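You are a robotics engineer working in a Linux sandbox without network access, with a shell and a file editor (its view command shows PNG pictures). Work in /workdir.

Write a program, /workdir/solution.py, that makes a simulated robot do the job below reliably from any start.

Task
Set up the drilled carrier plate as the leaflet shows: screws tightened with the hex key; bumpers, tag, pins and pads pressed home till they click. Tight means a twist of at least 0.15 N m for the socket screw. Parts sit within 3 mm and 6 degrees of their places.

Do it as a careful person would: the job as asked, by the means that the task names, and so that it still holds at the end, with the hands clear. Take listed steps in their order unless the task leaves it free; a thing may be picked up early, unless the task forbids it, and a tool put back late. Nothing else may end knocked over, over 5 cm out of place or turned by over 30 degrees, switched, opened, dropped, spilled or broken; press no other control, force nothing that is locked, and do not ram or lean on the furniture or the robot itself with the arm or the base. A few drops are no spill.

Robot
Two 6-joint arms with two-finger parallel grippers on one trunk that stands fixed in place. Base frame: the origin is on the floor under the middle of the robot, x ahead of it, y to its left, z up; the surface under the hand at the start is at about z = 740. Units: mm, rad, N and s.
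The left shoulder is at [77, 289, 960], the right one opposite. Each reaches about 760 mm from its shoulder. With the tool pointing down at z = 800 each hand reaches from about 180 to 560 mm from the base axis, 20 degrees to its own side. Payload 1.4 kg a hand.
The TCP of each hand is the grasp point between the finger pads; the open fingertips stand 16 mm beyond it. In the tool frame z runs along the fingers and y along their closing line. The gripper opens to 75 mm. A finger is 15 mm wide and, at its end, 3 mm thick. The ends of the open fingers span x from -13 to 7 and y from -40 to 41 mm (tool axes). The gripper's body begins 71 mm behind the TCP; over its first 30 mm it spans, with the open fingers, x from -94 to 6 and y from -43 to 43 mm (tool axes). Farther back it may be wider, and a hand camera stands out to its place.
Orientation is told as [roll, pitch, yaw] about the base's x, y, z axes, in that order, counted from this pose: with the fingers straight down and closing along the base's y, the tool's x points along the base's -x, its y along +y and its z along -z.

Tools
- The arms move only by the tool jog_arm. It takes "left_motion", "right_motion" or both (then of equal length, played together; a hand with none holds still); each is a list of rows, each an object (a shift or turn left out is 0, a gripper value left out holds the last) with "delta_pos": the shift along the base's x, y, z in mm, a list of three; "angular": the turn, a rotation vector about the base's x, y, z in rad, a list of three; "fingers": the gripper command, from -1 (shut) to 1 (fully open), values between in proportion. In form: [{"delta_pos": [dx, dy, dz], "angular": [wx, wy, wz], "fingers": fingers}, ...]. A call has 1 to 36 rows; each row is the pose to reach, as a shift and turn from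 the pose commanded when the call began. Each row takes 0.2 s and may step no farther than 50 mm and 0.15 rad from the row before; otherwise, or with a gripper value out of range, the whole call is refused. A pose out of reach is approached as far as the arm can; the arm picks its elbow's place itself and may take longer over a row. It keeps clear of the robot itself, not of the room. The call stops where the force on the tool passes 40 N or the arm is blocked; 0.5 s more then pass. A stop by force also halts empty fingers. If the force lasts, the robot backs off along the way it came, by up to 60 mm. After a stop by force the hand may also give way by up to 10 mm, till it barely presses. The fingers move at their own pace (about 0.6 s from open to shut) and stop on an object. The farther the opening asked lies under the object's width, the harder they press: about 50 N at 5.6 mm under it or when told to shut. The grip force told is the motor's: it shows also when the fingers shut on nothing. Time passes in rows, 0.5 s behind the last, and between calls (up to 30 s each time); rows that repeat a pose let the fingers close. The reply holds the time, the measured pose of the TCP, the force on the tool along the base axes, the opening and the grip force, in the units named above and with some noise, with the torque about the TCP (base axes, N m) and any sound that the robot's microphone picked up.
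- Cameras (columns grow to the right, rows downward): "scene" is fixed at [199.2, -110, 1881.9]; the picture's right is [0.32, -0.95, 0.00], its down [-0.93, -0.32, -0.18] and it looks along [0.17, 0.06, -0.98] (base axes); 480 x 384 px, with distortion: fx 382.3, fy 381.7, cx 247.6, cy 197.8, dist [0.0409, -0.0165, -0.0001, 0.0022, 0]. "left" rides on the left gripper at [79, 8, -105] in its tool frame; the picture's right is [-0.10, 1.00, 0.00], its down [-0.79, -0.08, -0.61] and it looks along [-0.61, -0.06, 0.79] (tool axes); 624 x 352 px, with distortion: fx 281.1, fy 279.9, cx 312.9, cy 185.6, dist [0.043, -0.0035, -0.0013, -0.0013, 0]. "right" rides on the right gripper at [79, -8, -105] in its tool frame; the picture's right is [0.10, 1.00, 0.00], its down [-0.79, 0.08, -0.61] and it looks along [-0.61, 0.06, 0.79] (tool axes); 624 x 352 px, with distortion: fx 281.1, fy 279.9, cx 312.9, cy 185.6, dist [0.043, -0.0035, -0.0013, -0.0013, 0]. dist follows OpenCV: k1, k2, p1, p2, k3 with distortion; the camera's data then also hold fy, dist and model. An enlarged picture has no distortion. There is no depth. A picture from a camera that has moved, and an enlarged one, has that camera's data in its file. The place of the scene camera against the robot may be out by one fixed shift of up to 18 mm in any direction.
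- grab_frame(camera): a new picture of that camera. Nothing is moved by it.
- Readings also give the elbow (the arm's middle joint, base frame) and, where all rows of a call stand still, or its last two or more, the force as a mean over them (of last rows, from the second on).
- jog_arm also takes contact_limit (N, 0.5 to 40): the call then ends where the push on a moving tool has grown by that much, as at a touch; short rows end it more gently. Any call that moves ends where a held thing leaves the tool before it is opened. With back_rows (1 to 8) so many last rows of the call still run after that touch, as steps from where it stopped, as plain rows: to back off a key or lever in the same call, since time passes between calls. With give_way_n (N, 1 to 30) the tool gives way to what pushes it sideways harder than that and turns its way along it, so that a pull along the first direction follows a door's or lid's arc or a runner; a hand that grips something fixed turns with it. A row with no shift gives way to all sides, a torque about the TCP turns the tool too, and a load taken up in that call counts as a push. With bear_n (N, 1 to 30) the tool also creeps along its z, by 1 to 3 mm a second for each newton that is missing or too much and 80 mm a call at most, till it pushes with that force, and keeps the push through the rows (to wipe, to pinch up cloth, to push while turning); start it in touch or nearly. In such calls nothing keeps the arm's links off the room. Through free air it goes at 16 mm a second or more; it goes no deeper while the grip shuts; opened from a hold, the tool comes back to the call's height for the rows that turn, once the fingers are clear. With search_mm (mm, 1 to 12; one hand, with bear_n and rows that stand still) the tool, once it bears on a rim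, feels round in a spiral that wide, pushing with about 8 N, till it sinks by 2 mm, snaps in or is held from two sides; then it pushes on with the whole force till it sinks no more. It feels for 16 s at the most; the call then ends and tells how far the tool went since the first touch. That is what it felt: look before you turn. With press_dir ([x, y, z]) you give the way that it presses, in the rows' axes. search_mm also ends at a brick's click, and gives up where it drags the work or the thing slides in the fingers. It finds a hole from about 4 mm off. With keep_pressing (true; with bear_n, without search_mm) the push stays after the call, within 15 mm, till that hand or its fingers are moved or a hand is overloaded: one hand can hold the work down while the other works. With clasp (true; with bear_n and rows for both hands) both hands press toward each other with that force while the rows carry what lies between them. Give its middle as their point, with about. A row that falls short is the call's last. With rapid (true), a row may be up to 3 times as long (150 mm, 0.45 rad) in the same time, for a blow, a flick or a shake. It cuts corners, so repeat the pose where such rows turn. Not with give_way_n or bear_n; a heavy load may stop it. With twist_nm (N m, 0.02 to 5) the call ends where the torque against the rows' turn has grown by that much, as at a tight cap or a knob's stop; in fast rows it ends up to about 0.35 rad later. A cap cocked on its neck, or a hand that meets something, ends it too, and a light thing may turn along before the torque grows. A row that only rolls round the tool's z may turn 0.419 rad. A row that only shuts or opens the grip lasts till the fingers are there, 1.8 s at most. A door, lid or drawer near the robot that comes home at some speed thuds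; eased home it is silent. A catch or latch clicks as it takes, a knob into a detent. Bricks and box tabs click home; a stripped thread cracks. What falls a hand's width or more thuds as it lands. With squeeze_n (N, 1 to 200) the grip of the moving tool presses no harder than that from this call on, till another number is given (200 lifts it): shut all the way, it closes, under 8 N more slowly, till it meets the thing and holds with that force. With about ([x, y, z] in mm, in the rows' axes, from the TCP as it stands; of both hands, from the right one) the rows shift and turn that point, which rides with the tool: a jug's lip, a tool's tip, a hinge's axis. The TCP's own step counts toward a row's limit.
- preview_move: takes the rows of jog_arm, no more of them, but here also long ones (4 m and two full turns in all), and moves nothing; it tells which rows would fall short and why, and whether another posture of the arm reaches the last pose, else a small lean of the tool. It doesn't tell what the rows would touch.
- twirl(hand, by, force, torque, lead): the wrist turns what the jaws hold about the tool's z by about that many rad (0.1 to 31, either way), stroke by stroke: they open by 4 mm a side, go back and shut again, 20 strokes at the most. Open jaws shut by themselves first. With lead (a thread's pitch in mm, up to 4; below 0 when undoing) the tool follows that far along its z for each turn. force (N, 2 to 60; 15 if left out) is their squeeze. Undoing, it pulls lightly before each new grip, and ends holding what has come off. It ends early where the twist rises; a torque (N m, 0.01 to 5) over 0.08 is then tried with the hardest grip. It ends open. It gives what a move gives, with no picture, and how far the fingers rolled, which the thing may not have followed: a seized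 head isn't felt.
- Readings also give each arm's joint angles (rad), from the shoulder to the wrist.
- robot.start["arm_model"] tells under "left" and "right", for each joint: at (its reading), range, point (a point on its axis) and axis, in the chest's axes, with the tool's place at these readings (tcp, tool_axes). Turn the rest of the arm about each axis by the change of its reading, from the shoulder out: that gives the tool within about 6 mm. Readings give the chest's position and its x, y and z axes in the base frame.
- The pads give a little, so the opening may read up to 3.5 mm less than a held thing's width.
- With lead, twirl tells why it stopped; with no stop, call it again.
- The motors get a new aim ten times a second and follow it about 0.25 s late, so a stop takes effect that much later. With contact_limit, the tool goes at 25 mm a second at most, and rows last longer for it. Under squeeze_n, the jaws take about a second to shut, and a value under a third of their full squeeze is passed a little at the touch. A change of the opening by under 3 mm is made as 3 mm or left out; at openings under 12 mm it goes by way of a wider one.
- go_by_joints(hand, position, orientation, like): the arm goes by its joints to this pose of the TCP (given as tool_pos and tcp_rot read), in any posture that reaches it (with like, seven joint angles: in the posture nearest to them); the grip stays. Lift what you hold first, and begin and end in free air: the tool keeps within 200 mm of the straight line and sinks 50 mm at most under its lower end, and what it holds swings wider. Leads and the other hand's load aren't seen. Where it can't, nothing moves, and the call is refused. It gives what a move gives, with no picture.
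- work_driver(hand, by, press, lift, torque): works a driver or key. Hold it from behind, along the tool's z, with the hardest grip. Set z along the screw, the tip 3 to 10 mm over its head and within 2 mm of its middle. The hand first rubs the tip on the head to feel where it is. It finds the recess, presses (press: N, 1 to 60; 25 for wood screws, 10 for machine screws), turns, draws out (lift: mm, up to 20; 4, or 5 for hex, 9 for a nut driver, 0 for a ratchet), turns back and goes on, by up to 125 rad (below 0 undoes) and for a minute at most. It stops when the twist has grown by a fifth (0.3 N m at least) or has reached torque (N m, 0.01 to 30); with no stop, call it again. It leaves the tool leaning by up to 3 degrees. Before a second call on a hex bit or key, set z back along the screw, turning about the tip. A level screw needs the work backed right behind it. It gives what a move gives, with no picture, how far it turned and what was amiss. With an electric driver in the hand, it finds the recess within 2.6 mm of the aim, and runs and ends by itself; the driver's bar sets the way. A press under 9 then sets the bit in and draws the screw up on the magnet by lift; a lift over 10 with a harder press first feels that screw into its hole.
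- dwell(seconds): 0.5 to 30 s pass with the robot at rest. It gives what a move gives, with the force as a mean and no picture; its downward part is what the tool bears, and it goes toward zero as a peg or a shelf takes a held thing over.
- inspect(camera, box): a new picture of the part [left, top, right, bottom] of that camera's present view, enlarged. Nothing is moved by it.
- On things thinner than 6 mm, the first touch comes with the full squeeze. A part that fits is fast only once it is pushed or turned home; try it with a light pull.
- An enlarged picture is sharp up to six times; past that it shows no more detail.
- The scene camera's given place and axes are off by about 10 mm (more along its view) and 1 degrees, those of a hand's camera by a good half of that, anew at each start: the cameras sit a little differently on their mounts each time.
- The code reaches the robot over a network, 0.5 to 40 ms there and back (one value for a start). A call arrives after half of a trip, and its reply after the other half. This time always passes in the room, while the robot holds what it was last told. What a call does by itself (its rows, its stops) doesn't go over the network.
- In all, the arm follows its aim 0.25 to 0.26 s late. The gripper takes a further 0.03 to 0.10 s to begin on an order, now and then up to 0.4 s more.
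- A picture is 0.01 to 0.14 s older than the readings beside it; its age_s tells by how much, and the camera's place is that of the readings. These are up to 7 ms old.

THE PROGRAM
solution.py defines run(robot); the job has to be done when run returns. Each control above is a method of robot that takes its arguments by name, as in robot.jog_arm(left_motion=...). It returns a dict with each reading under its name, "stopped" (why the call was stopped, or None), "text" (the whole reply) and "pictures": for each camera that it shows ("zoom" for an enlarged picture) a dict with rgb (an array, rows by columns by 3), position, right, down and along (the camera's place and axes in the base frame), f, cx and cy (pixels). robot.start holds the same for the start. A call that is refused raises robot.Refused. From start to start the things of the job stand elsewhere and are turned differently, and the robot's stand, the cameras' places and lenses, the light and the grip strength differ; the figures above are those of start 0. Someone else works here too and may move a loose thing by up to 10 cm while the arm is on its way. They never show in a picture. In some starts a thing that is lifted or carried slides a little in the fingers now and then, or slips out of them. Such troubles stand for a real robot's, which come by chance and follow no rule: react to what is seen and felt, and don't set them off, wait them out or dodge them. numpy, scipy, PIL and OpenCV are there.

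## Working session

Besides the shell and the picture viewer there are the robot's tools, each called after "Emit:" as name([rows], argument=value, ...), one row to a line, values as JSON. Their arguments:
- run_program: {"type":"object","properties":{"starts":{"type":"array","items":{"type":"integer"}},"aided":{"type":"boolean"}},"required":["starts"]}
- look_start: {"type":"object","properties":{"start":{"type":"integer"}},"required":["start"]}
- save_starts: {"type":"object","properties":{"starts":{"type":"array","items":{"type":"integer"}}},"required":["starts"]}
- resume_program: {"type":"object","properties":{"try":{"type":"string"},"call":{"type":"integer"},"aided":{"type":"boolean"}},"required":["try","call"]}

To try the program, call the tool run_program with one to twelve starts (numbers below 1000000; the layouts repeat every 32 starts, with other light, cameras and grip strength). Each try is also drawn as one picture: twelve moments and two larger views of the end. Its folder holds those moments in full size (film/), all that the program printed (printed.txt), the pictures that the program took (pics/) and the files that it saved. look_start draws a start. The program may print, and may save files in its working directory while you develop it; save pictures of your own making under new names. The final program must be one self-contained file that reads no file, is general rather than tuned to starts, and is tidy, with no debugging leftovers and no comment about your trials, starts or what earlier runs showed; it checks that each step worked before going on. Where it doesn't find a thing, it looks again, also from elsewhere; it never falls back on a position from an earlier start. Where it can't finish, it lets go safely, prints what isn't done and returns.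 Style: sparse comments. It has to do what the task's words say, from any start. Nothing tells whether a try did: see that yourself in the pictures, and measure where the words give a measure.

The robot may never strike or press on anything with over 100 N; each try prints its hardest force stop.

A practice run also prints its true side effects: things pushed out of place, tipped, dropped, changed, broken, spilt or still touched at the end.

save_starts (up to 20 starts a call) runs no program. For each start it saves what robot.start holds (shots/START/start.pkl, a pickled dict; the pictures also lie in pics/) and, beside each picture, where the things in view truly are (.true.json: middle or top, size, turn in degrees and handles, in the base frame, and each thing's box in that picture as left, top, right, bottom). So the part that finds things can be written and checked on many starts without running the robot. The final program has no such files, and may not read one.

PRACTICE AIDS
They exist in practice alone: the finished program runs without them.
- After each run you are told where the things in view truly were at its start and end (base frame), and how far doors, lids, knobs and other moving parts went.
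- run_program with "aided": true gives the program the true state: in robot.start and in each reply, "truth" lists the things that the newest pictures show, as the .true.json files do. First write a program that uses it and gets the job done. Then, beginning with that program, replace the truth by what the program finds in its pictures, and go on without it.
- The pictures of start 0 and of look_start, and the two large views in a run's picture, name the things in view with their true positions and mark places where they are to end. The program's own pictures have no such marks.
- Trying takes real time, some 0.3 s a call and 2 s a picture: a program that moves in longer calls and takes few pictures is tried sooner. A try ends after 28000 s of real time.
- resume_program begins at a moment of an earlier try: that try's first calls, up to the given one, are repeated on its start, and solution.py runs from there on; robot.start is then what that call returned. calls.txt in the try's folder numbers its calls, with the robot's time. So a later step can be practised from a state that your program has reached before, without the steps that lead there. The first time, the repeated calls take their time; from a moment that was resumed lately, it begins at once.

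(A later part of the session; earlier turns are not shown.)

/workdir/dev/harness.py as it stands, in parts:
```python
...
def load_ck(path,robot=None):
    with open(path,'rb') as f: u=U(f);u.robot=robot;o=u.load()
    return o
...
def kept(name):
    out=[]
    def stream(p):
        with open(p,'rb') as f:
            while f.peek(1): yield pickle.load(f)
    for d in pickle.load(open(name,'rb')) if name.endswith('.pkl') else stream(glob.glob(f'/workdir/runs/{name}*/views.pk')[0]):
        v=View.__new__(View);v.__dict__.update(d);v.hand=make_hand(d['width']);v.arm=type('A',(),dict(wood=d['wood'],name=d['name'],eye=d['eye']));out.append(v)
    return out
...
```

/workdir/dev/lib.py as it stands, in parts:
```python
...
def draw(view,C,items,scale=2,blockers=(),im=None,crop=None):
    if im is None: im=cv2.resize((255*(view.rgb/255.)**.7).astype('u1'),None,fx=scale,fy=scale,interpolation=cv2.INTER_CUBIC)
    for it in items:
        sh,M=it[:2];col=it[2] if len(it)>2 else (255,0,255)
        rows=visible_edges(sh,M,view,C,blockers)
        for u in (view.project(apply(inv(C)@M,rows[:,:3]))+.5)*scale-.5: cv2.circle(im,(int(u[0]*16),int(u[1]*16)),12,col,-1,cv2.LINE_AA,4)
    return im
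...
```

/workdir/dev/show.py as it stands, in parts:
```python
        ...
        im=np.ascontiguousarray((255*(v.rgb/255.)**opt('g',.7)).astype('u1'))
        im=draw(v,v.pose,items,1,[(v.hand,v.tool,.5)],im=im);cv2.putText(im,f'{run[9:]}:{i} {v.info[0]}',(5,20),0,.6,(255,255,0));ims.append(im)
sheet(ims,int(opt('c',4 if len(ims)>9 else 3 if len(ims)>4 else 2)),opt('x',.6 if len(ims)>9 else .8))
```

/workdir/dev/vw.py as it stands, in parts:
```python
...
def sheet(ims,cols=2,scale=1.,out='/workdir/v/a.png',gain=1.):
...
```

View /workdir/v/a.png

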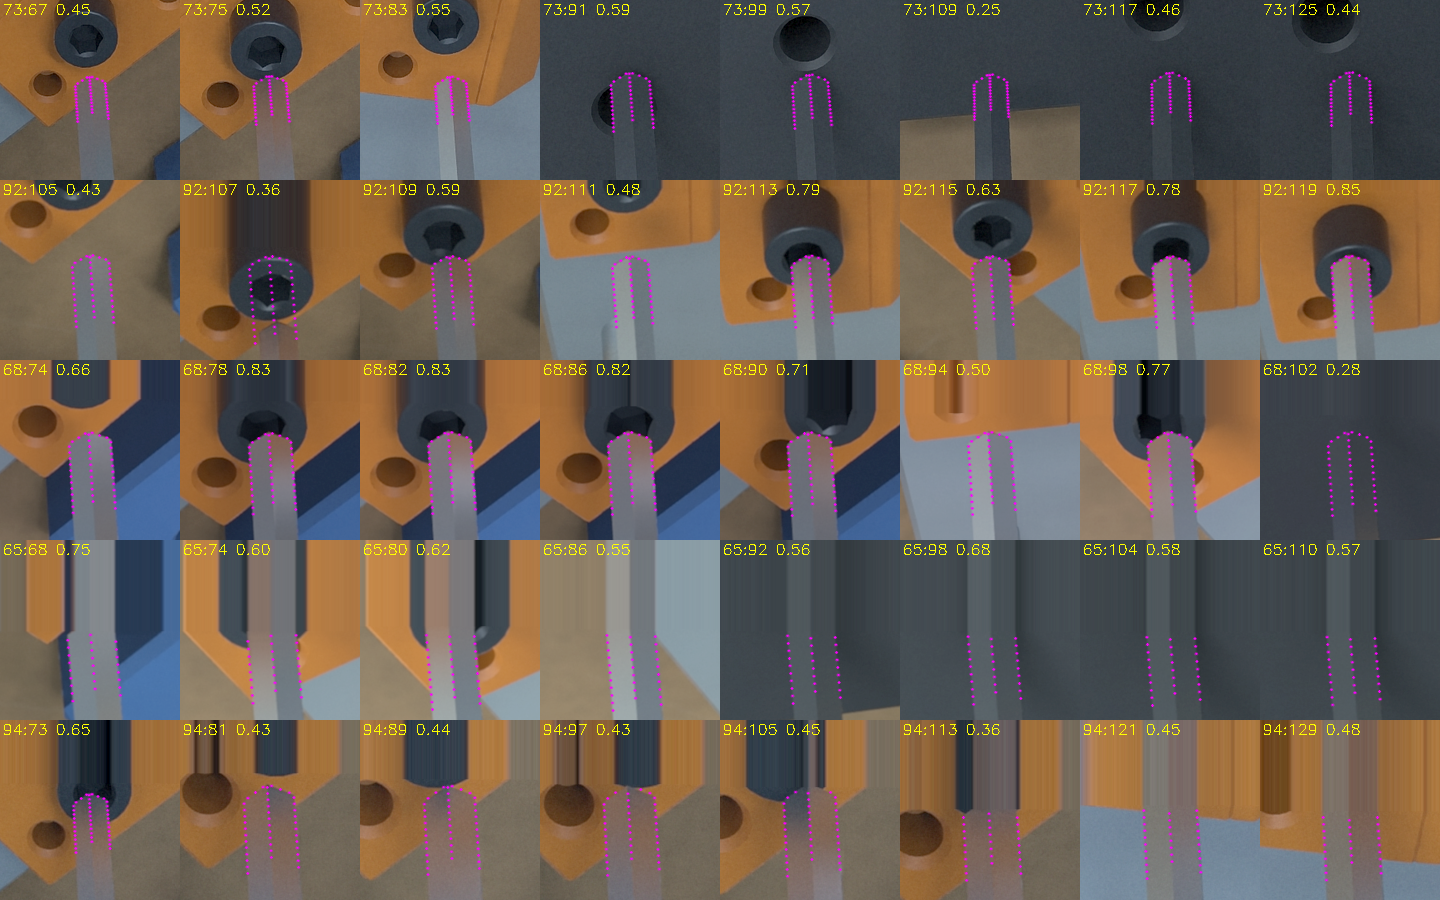

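```bash
cd /workdir/dev; export OMP_NUM_THREADS=1 OPENBLAS_NUM_THREADS=1; cat keysum.py | head -30; python keysum.py 027 68 | cut -c1-200; grep -n "^key \|held hex\|^slid\|^closed 7\|^miss" ../runs/027_start94/log.txt | sed -n '/key left/,$p' | head -12 | cut -c1-130
```

```text
import sys,re,glob
for f in sorted(glob.glob(f'/workdir/runs/{sys.argv[1]}*/log.txt')):
    L=open(f).read().split('\n');i=next((i for i,l in enumerate(L) if l.startswith('key ')),None)
    if i is None: continue
    print('==',f.split('/')[3]);cur=[];n=0
    def nums(l): return [float(x) for x in re.findall(r'-?\d+\.?\d*',l)]
    for l in L[i:]:
        if l.startswith('CK screws'): break
        if l.startswith(('key ','tighten','trouble')): print('  ',l[:70].strip(),end=' |');n=0
        if l.startswith('held hex'): x=nums(l);held=f"lean{x[6]:+.1f}"
        if l.startswith('plate '): x=nums(l);pl=f"pl{x[0]:.2f}/{x[1]:.0f}"
        if l.startswith('turn '): cur.append(nums(l))
        if l.startswith('out ') and cur:
            n+=1;down=[c for c in cur if c[1:] and c[3]<1.2]
            if n<=int(sys.argv[2]): print(f"\n      {held} {pl} n{len(cur)} {cur[0][0]:.0f}>{min(c[0] for c in cur):.0f} in@{down[0][0] if down else 999:.0f} xy0 {cur[0][1]:.1f},{cur[0][2]:.1f} zmin {min(c[3] for c in cur):.1f} rmax {max((c[1]**2+c[2]**2)**.5 for c in (down or cur)):.1f} T {max(c[9] for c in cur):.2f}",end='')
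            cur=[]
    print()
== 027_start65
   key left 45.0 |   tighten [229.48  75.  ] |
      lean+0.5 pl0.55/141 n17 215>83 in@170 xy0 -0.8,-0.2 zmin -1.4 rmax 4.6 T 0.52   tighten [155. 110.] |
      lean-0.1 pl0.67/156 n6 140>108 in@111 xy0 -0.8,-1.3 zmin -1.6 rmax 0.7 T 0.07
      lean-0.0 pl0.67/134 n7 140>107 in@125 xy0 0.1,0.2 zmin -1.7 rmax 1.2 T 0.08
      lean+0.0 pl0.64/135 n6 140>108 in@111 xy0 1.0,-0.2 zmin -1.8 rmax 1.8 T 0.05
      lean+0.1 pl0.68/174 n6 140>110 in@113 xy0 1.2,-0.7 zmin -1.5 rmax 2.0 T 0.07
      lean+0.1 pl0.63/134 n6 140>107 in@110 xy0 1.0,-1.2 zmin -2.4 rmax 1.8 T 0.05
      lean+0.1 pl0.62/125 n6 140>107 in@999 xy0 -2.2,1.4 zmin 2.5 rmax 3.2 T 0.05
      lean+0.0 pl0.62/110 n8 140>123 in@140 xy0 1.2,-0.5 zmin -0.3 rmax 1.6 T 0.42   trouble the hex key does not go in at the key block |   trouble the hex key is not where it was |   trouble stopped
== 027_start67
   key left 44.99 |   tighten [  51.98 -105.  ] |
      lean-0.1 pl0.58/58 n14 37>-105 in@37 xy0 -5.0,2.0 zmin -5.2 rmax 15.8 T 0.04
      lean-0.2 pl0.57/118 n12 6>-105 in@6 xy0 -0.3,1.0 zmin -4.1 rmax 13.2 T 0.04
      lean-0.4 pl0.57/115 n11 6>-105 in@6 xy0 0.5,1.6 zmin -5.1 rmax 13.3 T 0.07
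      lean-0.4 pl0.60/122 n12 6>-105 in@6 xy0 -5.8,7.2 zmin -5.3 rmax 17.8 T 0.05
      lean-1.2 pl0.65/134 n8 6>-83 in@999 xy0 0.5,-2.0 zmin 2.3 rmax 7.0 T 0.06
      lean-0.5 pl0.49/49 n9 37>-51 in@999 xy0 -0.8,0.2 zmin 2.2 rmax 8.1 T 0.06
      lean-0.2 pl0.56/69 n9 37>-52 in@999 xy0 -0.8,0.4 zmin 2.3 rmax 7.6 T 0.06
      lean-0.3 pl0.51/73 n9 37>-52 in@999 xy0 -0.3,0.3 zmin 2.5 rmax 5.6 T 0.04
      lean-0.3 pl0.54/71 n9 37>-52 in@999 xy0 1.6,-0.6 zmin 2.2 rmax 6.8 T 0.06
      lean+0.1 pl0.53/76 n8 37>-52 in@999 xy0 -0.2,-0.7 zmin 2.7 rmax 3.4 T 0.03
      lean+0.0 pl0.51/83 n9 37>-51 in@999 xy0 0.7,-1.0 zmin 3.0 rmax 6.5 T 0.07
      lean+0.0 pl0.58/62 n9 37>-52 in@999 xy0 -0.1,-0.6 zmin 2.9 rmax 9.4 T 0.06
      lean-2.3 pl0.54/74 n9 37>-52 in@999 xy0 0.2,-1.0 zmin 3.0 rmax 6.2 T 0.05
      lean-0.1 pl0.56/76 n9 37>-52 in@999 xy0 0.5,0.7 zmin 2.4 rmax 5.8 T 0.06   trouble the key does not get the left screw tight |   tighten [  51.98 -110.  ] |
      lean-0.1 pl0.59/112 n9 37>-53 in@999 xy0 0.1,-0.4 zmin 2.9 rmax 4.8 T 0.04
      lean-0.1 pl0.53/94 n9 37>-51 in@999 xy0 -0.8,-0.6 zmin 2.9 rmax 4.7 T 0.07
      lean-0.0 pl0.53/78 n9 37>-52 in@999 xy0 -0.2,-0.9 zmin 3.2 rmax 5.2 T 0.06
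      lean+0.0 pl0.51/80 n8 37>-52 in@999 xy0 0.8,-1.2 zmin 3.3 rmax 1.8 T 0.04
      lean+0.1 pl0.57/104 n8 37>-52 in@999 xy0 1.2,-0.8 zmin 3.2 rmax 1.8 T 0.06
      lean+0.0 pl0.47/68 n9 37>-52 in@999 xy0 -1.2,-0.1 zmin 3.4 rmax 5.6 T 0.04
      lean-0.0 pl0.56/86 n9 37>-52 in@999 xy0 -0.8,0.1 zmin 2.7 rmax 3.3 T 0.05
      lean+0.1 pl0.49/67 n9 37>-50 in@999 xy0 -1.2,-1.6 zmin 3.5 rmax 6.3 T 0.09
      lean+0.0 pl0.53/75 n9 37>-52 in@999 xy0 -0.3,0.0 zmin 3.0 rmax 5.2 T 0.05
      lean+0.2 pl0.50/61 n9 37>-52 in@999 xy0 0.2,-0.7 zmin 3.3 rmax 6.0 T 0.05
      lean+0.1 pl0.57/75 n9 37>-52 in@999 xy0 -0.6,-0.5 zmin 3.5 rmax 5.0 T 0.05
      lean+0.0 pl0.48/63 n9 37>-53 in@999 xy0 0.4,0.2 zmin 3.0 rmax 5.0 T 0.03
      lean+0.0 pl0.48/61 n9 37>-52 in@999 xy0 -0.8,-0.3 zmin 3.5 rmax 5.7 T 0.07
      lean+0.2 pl0.50/80 n9 37>-51 in@999 xy0 -0.9,-0.2 zmin 2.8 rmax 4.2 T 0.06   trouble the key does not get the left screw tight |   tighten [  51.98 -110.  ] |
      lean+0.1 pl0.53/55 n9 37>-52 in@999 xy0 0.2,-1.4 zmin 3.5 rmax 4.3 T 0.08
      lean+0.1 pl0.48/65 n8 37>-52 in@999 xy0 -0.1,-1.4 zmin 3.4 rmax 2.7 T 0.04
      lean+0.1 pl0.50/51 n9 37>-52 in@999 xy0 0.1,-0.6 zmin 3.8 rmax 10.1 T 0.06
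      lean+0.0 pl0.55/52 n9 37>-51 in@999 xy0 0.5,-0.7 zmin 2.9 rmax 7.7 T 0.06
      lean+0.0 pl0.48/58 n9 37>-52 in@999 xy0 -0.7,0.1 zmin 3.3 rmax 6.5 T 0.05
      lean+0.1 pl0.47/53 n9 37>-51 in@999 xy0 0.3,-1.7 zmin 3.9 rmax 6.6 T 0.06
      lean+0.1 pl0.55/65 n9 37>-52 in@999 xy0 -0.5,-1.5 zmin 3.3 rmax 6.9 T 0.07
      lean+0.2 pl0.55/53 n8 37>-52 in@999 xy0 0.6,-1.2 zmin 3.6 rmax 2.1 T 0.05
      lean+0.1 pl0.54/52 n8 37>-52 in@999 xy0 -0.3,-0.1 zmin 3.7 rmax 2.6 T 0.04
      lean+0.1 pl0.54/53 n9 37>-53 in@999 xy0 1.6,-0.8 zmin 3.5 rmax 8.5 T 0.03
      lean+0.1 pl0.62/48 n9 37>-53 in@999 xy0 2.0,-1.5 zmin 4.2 rmax 4.4 T 0.03
      lean+0.2 pl0.62/47 n8 37>-52 in@999 xy0 -0.8,-0.7 zmin 3.8 rmax 1.4 T 0.04
      lean+0.1 pl0.61/46 n9 37>-52 in@999 xy0 -0.5,-1.4 zmin 3.7 rmax 5.6 T 0.03
      lean+0.2 pl0.63/42 n8 37>-52 in@999 xy0 0.3,-0.9 zmin 4.0 rmax 2.1 T 0.04   trouble the key does not get the left screw tight |   tighten [  54.48 -105.  ] |   trouble the left screw is not seen
== 027_start68
   key left 38.97 |   tighten [231.98  65.  ] |
      lean+0.1 pl0.69/302 n9 217>127 in@999 xy0 0.6,-0.9 zmin 2.7 rmax 5.3 T 0.04
      lean+0.1 pl0.68/325 n9 217>128 in@999 xy0 -0.5,-1.5 zmin 2.4 rmax 6.2 T 0.04
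      lean+0.1 pl0.68/323 n9 217>128 in@999 xy0 0.0,-1.1 zmin 2.6 rmax 4.4 T 0.03
      lean+0.1 pl0.68/319 n9 217>127 in@999 xy0 -0.3,-1.2 zmin 2.5 rmax 6.7 T 0.04
      lean+0.1 pl0.66/281 n8 217>128 in@999 xy0 -1.1,-0.2 zmin 2.2 rmax 1.6 T 0.05
      lean+0.1 pl0.69/295 n9 217>128 in@999 xy0 -0.0,-0.9 zmin 2.3 rmax 3.9 T 0.05
      lean+0.1 pl0.69/317 n9 217>130 in@999 xy0 0.2,-0.3 zmin 1.8 rmax 3.6 T 0.07
      lean+0.0 pl0.65/236 n9 217>128 in@999 xy0 -0.1,-0.8 zmin 2.3 rmax 6.6 T 0.06
      lean+0.1 pl0.69/314 n10 217>183 in@217 xy0 0.6,-0.2 zmin -2.9 rmax 1.6 T 0.33   tighten [180.  85.] |
      lean-0.1 pl0.74/307 n12 165>82 in@165 xy0 0.5,-1.2 zmin -1.6 rmax 2.4 T 0.28
      lean+0.1 pl0.68/228 n8 136>85 in@91 xy0 1.0,-3.0 zmin -0.3 rmax 1.7 T 0.05
      lean+0.1 pl0.67/243 n5 136>135 in@136 xy0 1.3,-1.2 zmin -1.8 rmax 1.9 T 0.35
== 027_start73
   key left 17.96 |   tighten [234.48  55.  ] |
      lean+1.4 pl0.69/818 n6 220>175 in@999 xy0 -1.5,1.5 zmin 3.3 rmax 4.6 T 0.01
      lean+1.5 pl0.69/808 n8 220>145 in@999 xy0 -0.9,0.9 zmin 3.0 rmax 4.1 T 0.04
      lean+0.3 pl0.67/811 n6 220>175 in@999 xy0 -0.6,1.8 zmin 3.1 rmax 4.1 T 0.04
      lean+0.9 pl0.68/799 n6 220>175 in@999 xy0 -1.2,0.5 zmin 3.1 rmax 4.5 T 0.04
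      lean-1.0 pl0.68/805 n6 220>175 in@999 xy0 -1.3,0.6 zmin 2.7 rmax 5.0 T 0.05
      lean+0.4 pl0.68/810 n5 220>190 in@999 xy0 -2.5,0.1 zmin 2.7 rmax 5.2 T 0.04
      lean-2.0 pl0.69/813 n13 220>127 in@145 xy0 -0.1,0.5 zmin -1.7 rmax 4.1 T 0.36   tighten [195.  60.] |
      lean-0.2 pl0.70/1125 n9 180>92 in@999 xy0 -0.0,-0.1 zmin 2.5 rmax 3.6 T 0.06
      lean-2.7 pl0.69/1148 n9 180>158 in@180 xy0 1.4,0.0 zmin -2.2 rmax 1.6 T 0.36   trouble the hex key is not where it was |   trouble the hex key does not go in at the key block |   trouble the hex
== 027_start74
   key left 9.94 |   trouble the hex key is not where it was |   key left 9.99 |   trouble the hex key is not where it was |   key left 10.0 |   trouble the hex key is not where it was |   key left 10
      lean-0.0 pl0.65/896 n14 232>142 in@202 xy0 0.4,0.7 zmin -0.7 rmax 1.0 T 0.34   tighten [214.48  30.  ] |
      lean-0.0 pl0.72/1194 n19 200>33 in@170 xy0 0.9,0.4 zmin 0.4 rmax 0.8 T 0.40
== 027_start75
   key left 45.0 |   tighten [241.98  90.  ] |
      lean+0.4 pl0.63/80 n14 227>110 in@138 xy0 -0.2,-0.7 zmin -0.5 rmax 3.5 T 0.37   tighten [185. 100.] |
      lean+0.0 pl0.67/322 n9 170>126 in@155 xy0 -3.0,-2.5 zmin -2.5 rmax 5.0 T 0.37
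== 027_start78
   key left 38.97 |   tighten [  59.48 -105.  ] |
      lean-0.1 pl0.65/217 n14 45>-67 in@-43 xy0 -0.6,-0.3 zmin -2.1 rmax 4.2 T 0.31   tighten [ 10. -95.] |
      lean-0.0 pl0.66/646 n9 -5>-94 in@999 xy0 -0.0,-2.9 zmin 2.9 rmax 5.9 T 0.05
      lean-0.3 pl0.61/582 n12 -5>-98 in@-63 xy0 -0.7,0.3 zmin -2.2 rmax 3.0 T 0.40
== 027_start80
   key left 39.01 |   trouble the hex key is not where it was |   key left 38.99 |   tighten [246.98  85.  ] |
      lean+0.1 pl0.66/476 n14 232>104 in@202 xy0 0.6,0.5 zmin -1.6 rmax 1.8 T 0.34   tighten [210.  90.] |
      lean-0.1 pl0.61/886 n9 195>107 in@999 xy0 -1.0,-2.3 zmin 2.5 rmax 3.7 T 0.06
      lean+0.0 pl0.62/884 n9 195>106 in@999 xy0 -0.4,-1.2 zmin 2.4 rmax 4.3 T 0.04
      lean+0.0 pl0.60/884 n8 195>106 in@999 xy0 1.3,-1.5 zmin 2.9 rmax 3.0 T 0.04
      lean-0.0 pl0.61/857 n9 195>107 in@999 xy0 -0.1,-2.0 zmin 2.6 rmax 3.5 T 0.05
      lean-0.0 pl0.61/868 n8 195>108 in@999 xy0 -0.1,-1.8 zmin 2.9 rmax 3.0 T 0.06
      lean-0.1 pl0.62/860 n9 195>105 in@999 xy0 0.5,-1.7 zmin 2.4 rmax 5.7 T 0.04
      lean+0.0 pl0.61/867 n9 195>107 in@999 xy0 -0.3,-0.7 zmin 2.7 rmax 3.1 T 0.08
      lean-0.1 pl0.61/864 n9 195>106 in@999 xy0 1.1,-1.2 zmin 2.4 rmax 4.9 T 0.06
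      lean+0.0 pl0.62/869 n8 195>106 in@999 xy0 -0.2,-0.5 zmin 3.0 rmax 2.9 T 0.05
      lean-0.0 pl0.61/857 n9 195>105 in@999 xy0 1.3,-2.0 zmin 2.2 rmax 3.6 T 0.04
      lean+0.0 pl0.61/875 n8 195>106 in@999 xy0 -0.1,-0.2 zmin 2.6 rmax 2.7 T 0.05
      lean-0.1 pl0.61/887 n11 195>89 in@999 xy0 -1.4,-1.4 zmin 1.9 rmax 5.0 T 0.06
      lean-0.0 pl0.60/412 n6 141>90 in@999 xy0 0.2,0.5 zmin 3.3 rmax 1.6 T 0.05
      lean+0.1 pl0.61/872 n9 195>105 in@999 xy0 -0.5,-0.8 zmin 2.5 rmax 4.3 T 0.04   trouble the key does not get the right screw tight |   tighten [210.  90.] |
      lean-0.1 pl0.62/847 n12 195>97 in@122 xy0 0.7,-0.5 zmin -2.1 rmax 1.6 T 0.34
== 027_start85
   key left 39.0 |   tighten [239.48  80.  ] |
      lean+0.1 pl0.70/467 n17 225>98 in@136 xy0 -0.6,-1.0 zmin -2.0 rmax 2.5 T 0.45   tighten [185.  95.] |
      lean+0.0 pl0.66/690 n11 170>94 in@170 xy0 0.8,-1.1 zmin -1.5 rmax 2.7 T 0.18
      lean+0.1 pl0.64/458 n10 147>138 in@147 xy0 0.8,-1.2 zmin -1.6 rmax 1.9 T 0.44
== 027_start90
   key left 39.0 |   tighten [239.48  75.  ] |
      lean+0.2 pl0.69/162 n9 225>139 in@999 xy0 0.1,-1.2 zmin 3.5 rmax 4.2 T 0.08
      lean+0.0 pl0.63/134 n6 225>180 in@999 xy0 -1.7,0.3 zmin 3.6 rmax 4.5 T 0.04
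      lean+0.1 pl0.67/170 n5 225>195 in@999 xy0 -2.0,0.4 zmin 3.4 rmax 5.4 T 0.06
      lean-0.0 pl0.67/148 n6 225>180 in@999 xy0 -2.0,0.2 zmin 3.3 rmax 4.3 T 0.04
      lean+0.1 pl0.64/159 n5 225>195 in@999 xy0 -2.1,-0.6 zmin 3.0 rmax 4.8 T 0.03
      lean-0.0 pl0.66/163 n9 225>138 in@999 xy0 -1.2,-0.2 zmin 2.9 rmax 4.4 T 0.08
      lean-0.5 pl0.58/109 n4 225>195 in@999 xy0 -1.1,0.8 zmin 3.6 rmax 4.8 T 0.09
      lean-0.1 pl0.59/92 n4 225>210 in@999 xy0 -3.0,0.6 zmin 2.9 rmax 4.7 T 0.06
      lean+0.0 pl0.60/72 n5 225>195 in@999 xy0 -1.4,0.2 zmin 3.2 rmax 4.3 T 0.04
      lean+0.0 pl0.53/79 n6 225>180 in@999 xy0 -1.6,-1.4 zmin 2.0 rmax 4.6 T 0.03
      lean-0.3 pl0.60/68 n5 225>195 in@999 xy0 -2.4,-0.5 zmin 2.2 rmax 4.7 T 0.05
      lean-0.2 pl0.57/74 n6 225>179 in@999 xy0 -1.4,0.3 zmin 1.7 rmax 5.2 T 0.02
      lean-0.2 pl0.57/84 n6 225>180 in@999 xy0 -0.9,-0.0 zmin 2.0 rmax 5.9 T 0.04
      lean-0.1 pl0.59/72 n5 225>196 in@999 xy0 -2.0,-0.5 zmin 2.5 rmax 5.3 T 0.08   trouble the key does not get the left screw tight |   tighten [239.48  75.  ] |   trouble the left screw is not seen
      lean-0.2 pl0.62/124 n6 225>181 in@999 xy0 -0.5,-0.4 zmin 2.5 rmax 4.8 T 0.06
      lean-0.2 pl0.57/96 n5 225>195 in@999 xy0 -2.0,-0.4 zmin 3.3 rmax 4.0 T 0.04
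      lean+0.3 pl0.63/113 n5 225>195 in@999 xy0 -1.9,-0.1 zmin 3.2 rmax 4.7 T 0.06
      lean-0.1 pl0.51/85 n5 225>195 in@999 xy0 -2.0,-1.4 zmin 3.1 rmax 4.6 T 0.07
      lean+0.0 pl0.60/105 n6 225>180 in@999 xy0 -1.9,-0.4 zmin 2.3 rmax 5.1 T 0.04
      lean+0.1 pl0.49/78 n6 225>180 in@999 xy0 -1.4,0.3 zmin 2.6 rmax 5.0 T 0.06
      lean+0.0 pl0.54/86 n5 225>195 in@999 xy0 -1.7,-0.3 zmin 2.6 rmax 4.5 T 0.02
      lean+0.1 pl0.59/94 n6 225>181 in@999 xy0 -1.3,1.0 zmin 2.3 rmax 4.6 T 0.06
      lean+0.0 pl0.54/90 n4 225>210 in@999 xy0 -3.0,0.2 zmin 2.6 rmax 4.2 T 0.04
      lean-0.0 pl0.59/92 n6 225>180 in@999 xy0 -1.1,-0.1 zmin 2.0 rmax 4.2 T 0.04
      lean+0.0 pl0.56/83 n5 225>195 in@999 xy0 -1.9,-0.2 zmin 2.4 rmax 4.4 T 0.07
      lean+0.1 pl0.60/104 n5 225>195 in@999 xy0 -2.8,-1.3 zmin 2.0 rmax 5.7 T 0.05
      lean+0.0 pl0.60/88 n5 225>195 in@999 xy0 -1.2,1.4 zmin 1.7 rmax 4.2 T 0.05
      lean+0.0 pl0.53/83 n5 225>195 in@999 xy0 -1.9,0.1 zmin 1.9 rmax 5.4 T 0.02   trouble the key does not get the left screw tight |   tighten [239.48  75.  ] |
      lean+0.1 pl0.60/107 n7 225>165 in@999 xy0 -0.9,0.1 zmin 2.5 rmax 5.1 T 0.05
      lean+0.2 pl0.60/112 n7 225>165 in@999 xy0 -1.0,-0.4 zmin 3.0 rmax 5.3 T 0.07
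      lean+0.0 pl0.55/70 n5 225>195 in@999 xy0 -2.3,-0.1 zmin 3.1 rmax 5.8 T 0.04
      lean+0.0 pl0.52/82 n6 225>180 in@999 xy0 -1.1,-0.1 zmin 2.9 rmax 5.6 T 0.03
      lean+0.0 pl0.52/74 n5 225>195 in@999 xy0 -2.7,0.3 zmin 3.0 rmax 5.5 T 0.04
      lean+0.1 pl0.56/77 n5 225>195 in@999 xy0 -1.8,-0.3 zmin 3.0 rmax 4.5 T 0.03
      lean+0.1 pl0.53/76 n5 225>195 in@999 xy0 -1.4,1.1 zmin 2.7 rmax 5.5 T 0.05
      lean+0.1 pl0.52/73 n5 225>195 in@999 xy0 -2.1,0.1 zmin 2.9 rmax 4.3 T 0.05
      lean-0.0 pl0.54/79 n5 225>195 in@999 xy0 -2.1,-0.2 zmin 2.5 rmax 4.8 T 0.04
      lean+0.1 pl0.58/67 n6 225>180 in@999 xy0 -1.2,0.1 zmin 2.3 rmax 4.2 T 0.03
      lean+0.0 pl0.61/55 n5 225>195 in@999 xy0 -2.3,0.1 zmin 2.1 rmax 4.1 T 0.03
      lean+0.1 pl0.55/87 n6 225>180 in@999 xy0 -1.5,0.0 zmin 2.5 rmax 5.3 T 0.06
      lean+0.1 pl0.55/81 n5 225>195 in@999 xy0 -2.0,-0.2 zmin 2.5 rmax 5.0 T 0.05
      lean+0.1 pl0.58/95 n5 225>195 in@999 xy0 -2.3,0.5 zmin 2.1 rmax 4.2 T 0.07   trouble the key does not get the left screw tight |   trouble the hex key is not where it was |   trouble no hex key 
== 027_start92
   key left 38.97 |   tighten [231.98  65.  ] |
      lean-1.0 pl0.65/297 n9 217>132 in@999 xy0 -1.1,-0.1 zmin 3.3 rmax 5.1 T 0.11
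      lean-2.3 pl0.67/359 n9 217>158 in@188 xy0 -0.7,1.1 zmin -1.3 rmax 1.2 T 0.33   tighten [180.  80.] |
      lean-0.0 pl0.66/604 n9 165>80 in@136 xy0 -0.8,-0.8 zmin -2.3 rmax 1.5 T 0.08
      lean-1.0 pl0.63/314 n7 131>80 in@999 xy0 -0.4,-2.1 zmin 2.6 rmax 5.9 T 0.03
      lean+0.1 pl0.66/576 n8 165>80 in@999 xy0 -0.1,-1.2 zmin 2.9 rmax 4.0 T 0.10
      lean+0.0 pl0.64/609 n8 165>90 in@999 xy0 -1.2,-0.7 zmin 2.4 rmax 7.4 T 0.05
      lean+0.5 pl0.64/630 n7 165>105 in@999 xy0 -1.7,-1.9 zmin 2.5 rmax 4.9 T 0.04
      lean+0.4 pl0.64/608 n7 165>140 in@165 xy0 0.2,-1.0 zmin -2.0 rmax 1.1 T 0.36
== 027_start94
   key left 32.98 |   tighten [  56.98 -115.  ] |
      lean-0.1 pl0.64/179 n9 42>-46 in@999 xy0 -1.2,-0.1 zmin 3.0 rmax 4.1 T 0.06
      lean+0.0 pl0.64/173 n5 42>12 in@999 xy0 -1.8,0.0 zmin 3.0 rmax 4.2 T 0.04
      lean-0.0 pl0.66/196 n6 42>-2 in@999 xy0 -1.6,-0.7 zmin 2.4 rmax 4.4 T 0.07
      lean+0.1 pl0.63/150 n7 42>-17 in@999 xy0 -0.5,-1.1 zmin 2.4 rmax 4.7 T 0.05
      lean+0.0 pl0.63/174 n6 42>-2 in@999 xy0 0.3,0.1 zmin 2.7 rmax 4.1 T 0.05
      lean-0.1 pl0.65/200 n7 42>-17 in@999 xy0 -1.1,-0.0 zmin 2.1 rmax 7.1 T 0.06
      lean+0.0 pl0.64/173 n6 42>-3 in@999 xy0 -1.4,-0.3 zmin 2.1 rmax 4.4 T 0.04
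      lean+0.0 pl0.64/166 n7 42>-18 in@999 xy0 0.1,0.0 zmin 2.0 rmax 4.6 T 0.04
      lean+0.1 pl0.63/173 n6 42>-1 in@999 xy0 -1.8,-0.2 zmin 2.3 rmax 4.9 T 0.07
      lean-0.0 pl0.61/154 n4 42>12 in@999 xy0 -2.3,-0.8 zmin 2.4 rmax 4.3 T 0.03
      lean+0.0 pl0.62/154 n6 42>-3 in@999 xy0 -1.3,-0.5 zmin 2.0 rmax 5.7 T 0.04
      lean+0.1 pl0.62/153 n4 42>12 in@999 xy0 -1.8,0.2 zmin 2.5 rmax 4.1 T 0.04
      lean-0.0 pl0.63/166 n7 42>-15 in@999 xy0 -1.0,-0.3 zmin 2.0 rmax 4.5 T 0.07
      lean-0.1 pl0.64/163 n7 42>-18 in@999 xy0 -0.9,-0.5 zmin 1.8 rmax 4.3 T 0.04   trouble the key does not get the left screw tight |   tighten [  56.98 -110.  ] |
      lean-0.1 pl0.67/167 n7 42>-16 in@999 xy0 -0.9,-0.8 zmin 2.6 rmax 4.4 T 0.06
      lean-0.0 pl0.66/149 n6 42>-3 in@999 xy0 -1.9,0.8 zmin 2.1 rmax 4.7 T 0.05
      lean+0.1 pl0.63/179 n9 42>-47 in@999 xy0 -1.3,-0.9 zmin 1.6 rmax 4.2 T 0.04
      lean+0.1 pl0.62/146 n7 42>-18 in@999 xy0 -0.9,0.1 zmin 2.2 rmax 5.6 T 0.04
      lean+0.1 pl0.62/147 n7 42>-16 in@999 xy0 -0.8,-0.4 zmin 1.8 rmax 4.9 T 0.07
      lean+0.1 pl0.65/171 n8 42>-31 in@999 xy0 0.8,-0.2 zmin 1.8 rmax 4.1 T 0.08
      lean+0.1 pl0.60/131 n6 42>-3 in@999 xy0 -1.1,-0.7 zmin 1.9 rmax 4.0 T 0.03
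      lean+0.1 pl0.58/121 n13 42>-26 in@12 xy0 -2.8,-0.8 zmin -2.6 rmax 4.4 T 0.44   tighten [  15. -100.] |
      lean+0.1 pl0.64/511 n8 0>-88 in@999 xy0 1.1,-0.9 zmin 2.5 rmax 5.0 T 0.07
      lean+0.1 pl0.65/513 n10 0>-100 in@999 xy0 -0.8,-0.0 zmin 2.3 rmax 4.6 T 0.06
      lean-0.0 pl0.65/120 n6 -49>-100 in@999 xy0 2.4,-0.4 zmin 3.6 rmax 4.9 T 0.04
      lean+0.1 pl0.64/479 n11 0>-100 in@999 xy0 -1.0,0.1 zmin 1.3 rmax 5.5 T 0.07
      lean-0.1 pl0.67/137 n7 -49>-100 in@999 xy0 0.1,-1.1 zmin 2.8 rmax 2.4 T 0.03
      lean+0.1 pl0.64/487 n6 0>-44 in@999 xy0 0.3,1.5 zmin 2.5 rmax 4.3 T 0.05
      lean+0.0 pl0.64/476 n8 0>-89 in@999 xy0 1.1,0.3 zmin 2.4 rmax 4.2 T 0.05
      lean+0.0 pl0.63/469 n9 0>-88 in@999 xy0 0.7,0.8 zmin 2.1 rmax 4.0 T 0.08
      lean+0.2 pl0.64/483 n9 0>-87 in@999 xy0 0.4,-0.1 zmin 2.0 rmax 8.3 T 0.09
      lean+0.2 pl0.64/469 n7 0>-59 in@999 xy0 -0.7,1.2 zmin 1.8 rmax 5.0 T 0.05
      lean+0.1 pl0.64/437 n12 0>-92 in@-59 xy0 -1.6,0.0 zmin -2.6 rmax 4.2 T 0.31
667:key left 32.98
680:miss [ 0.05  0.22  0.75 -0.14 -0.11  0.01]
682:closed 71.1 72 56.1 [-0.46 -0.69 -0.71  0.22  0.17 -0.07]
685:slid 0.49 250 0.49 246
686:held hex key 0.49 250 [-0.44  0.   -0.3  -0.13  1.55 -0.1 ]
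693:slid 0.32 351 0.59 369
694:held hex key 0.59 369 [12.07  0.01 17.21 -0.08  1.61  0.13]
701:held hex key 0.59 331 [-0.02 -0.    0.07  0.   -0.14 -0.01]
736:held hex key 0.59 331 [ 0.09  0.02  0.    0.    0.03 -0.03]
761:held hex key 0.59 332 [ 0.06 -0.    0.01 -0.01 -0.02  0.01]
787:held hex key 0.6 330 [ 0.06 -0.01 -0.06 -0.02  0.06 -0.01]
817:held hex key 0.59 328 [ 0.08 -0.   -0.01 -0.01  0.04 -0.  ]
```

```bash
cd /workdir/dev; export OMP_NUM_THREADS=1 OPENBLAS_NUM_THREADS=1
awk '/\[v89 /,/\[v104 /' ../runs/027_start73/log.txt | grep -v "^[0-9]* \(inspect\|jog\|grab\)\|^\[v" | cut -c1-100 | head -48; python - <<'E'
from harness import *
job,_=load_ck(sorted(glob.glob('ck/73_*.pkl'),key=lambda p:float(p[6:-4]))[2])
B=job.world.all(BLOCK)[0].pose;vs=kept('027_start73');ims=[]
for i in (90,92,100,103,108,116):
    v=vs[i];im=np.ascontiguousarray((255*(v.rgb/255.)**.6).astype('u1'));im=draw(v,v.pose,[(BLOCK.shape,B)],1,[],im=im);cv2.putText(im,f'{i} {v.info[0]}',(5,20),0,.6,(255,255,0));ims.append(im)
sheet(ims,3,.9)
E
```

```text
plate 0.8 270 [-3.34 -0.72  1.68  0.15 -0.27 -0.19]
held hex key 0.61 345 [ 0.09  0.01 -0.1  -0.02  0.18 -0.03]
plate 0.8 283 [ 0.17  0.4  -0.22  0.06 -0.04  0.03]
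hover [ 2.04 -1.29 34.57] [0. 0. 0.]
settled [-0.5   0.42 37.71]
touch [ 0.49 -0.01 34.16]
push 2 [ 0.41  0.02 34.64] [0.04 0.11] F [ 1.3 -0.1  2.7] 71.0
push 4 [ 0.39  0.04 34.51] [0.06 0.11] F [0.4 0.3 3.4] 71.0
push 7 [ 0.14 -0.1  34.54] [0.04 0.12] F [-1.8  0.2  6.9] 71.0
held hex key 0.61 345 [ 0.05  0.01 -0.06 -0.01  0.12 -0.02]
plate 0.8 293 [ 0.35  0.1   0.46  0.06 -0.03  0.01]
seen 1.02 -0.04 34.09
push 0 [ 1.45  0.04 33.95] [0.03 0.02] F [1.8 0.2 1.1] 71.0
held hex key 0.59 353 [ 0.06 -0.   -0.06  0.   -0.36 -0.02]
plate 0.81 280 [-0.45 -0.9  -0.27 -0.03  0.04 -0.01]
hover [-3.21 -0.19 40.19] [1.99 0.17 0.  ]
settled [-1.6   0.46 37.06]
touch [-1.67  0.28 32.73]
push 2 [ 0.21 -0.91 27.05] [-0.1   0.15] F [ 1.2  0.  -0.3] 71.0
push 4 [ 7.16 -1.18 15.44] [-1.37  0.35] F [-0.7  0.8 -1.3] 71.0
push 0 [ 5.89 -0.31 11.5 ] [-0.93  0.15] F [-1.2 -0.2 -0.4] 71.0
slid 0.57 353 0.57 353
held hex key 0.57 353 [ 0.05 -0.   -0.06 -0.01 -0.08 -0.01]
plate 0.41 282 [-0.1   0.61 -0.03  0.03  0.03  0.06]
hover [-3.03  1.24 40.28] [1.99 0.17 0.  ]
settled [-1.06 -0.79 37.94]
touch [-2.91 -0.7  34.26]
push 2 [-3.1  -0.86 34.65] [0.53 0.05] F [-0.7  0.4  1.4] 71.0
push 4 [-3.   -0.59 34.39] [0.53 0.05] F [-0.7  0.2  5. ] 71.0
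push 7 [-3.15 -0.57 34.54] [0.52 0.05] F [-0.7  0.6  7.2] 71.0
held hex key 0.61 345 [ 0.02 -0.01 -0.01 -0.03  0.1  -0.  ]
plate 0.43 281 [-2.08  0.21  0.26  0.01  0.06  0.06]
seen -5.08 -0.08 34.09
push 0 [-2.47 -0.05 34.12] [0.25 0.02] F [-0.3 -0.3 -0.1] 71.0
slid 0.57 353 0.57 353
held hex key 0.57 353 [-0.01 -0.01  0.01 -0.03  0.01 -0.  ]
plate 0.52 283 [-3.77 -0.15 -0.23 -0.02  0.06  0.03]
hover [-1.94  2.26 38.72] [-1.99 -0.17  0.  ]
settled [ 1.35 -0.49 38.87]
touch [ 1.35 -0.59 32.84]
push 2 [ 2.22 -0.44 28.67] [-0.19  0.02] F [ 0.2  0.5 -0.4] 71.0
push 4 [ 5.13 -1.15 18.4 ] [-1.12  0.21] F [ 1.7 -0.2 -0.6] 71.0
examine hex key 0.19 0.44 199 [-3.88  0.42 -0.32]
trouble the hex key is not where it was
593 dwell 995.3 w1.3 c94 {'seconds': 0.7} 
doubtful [('hex key', array([490., 318., 791.]), np.float64(0.5), 0.23)]
search [505.56 301.83 789.  ] [] [('hex key', array([490.56, 300.34, 791.04]), np.float64(0.93561909
===== the key block hex key [('left', False, 72, 15)] lean 14.99 0.79 t 1011.1
```

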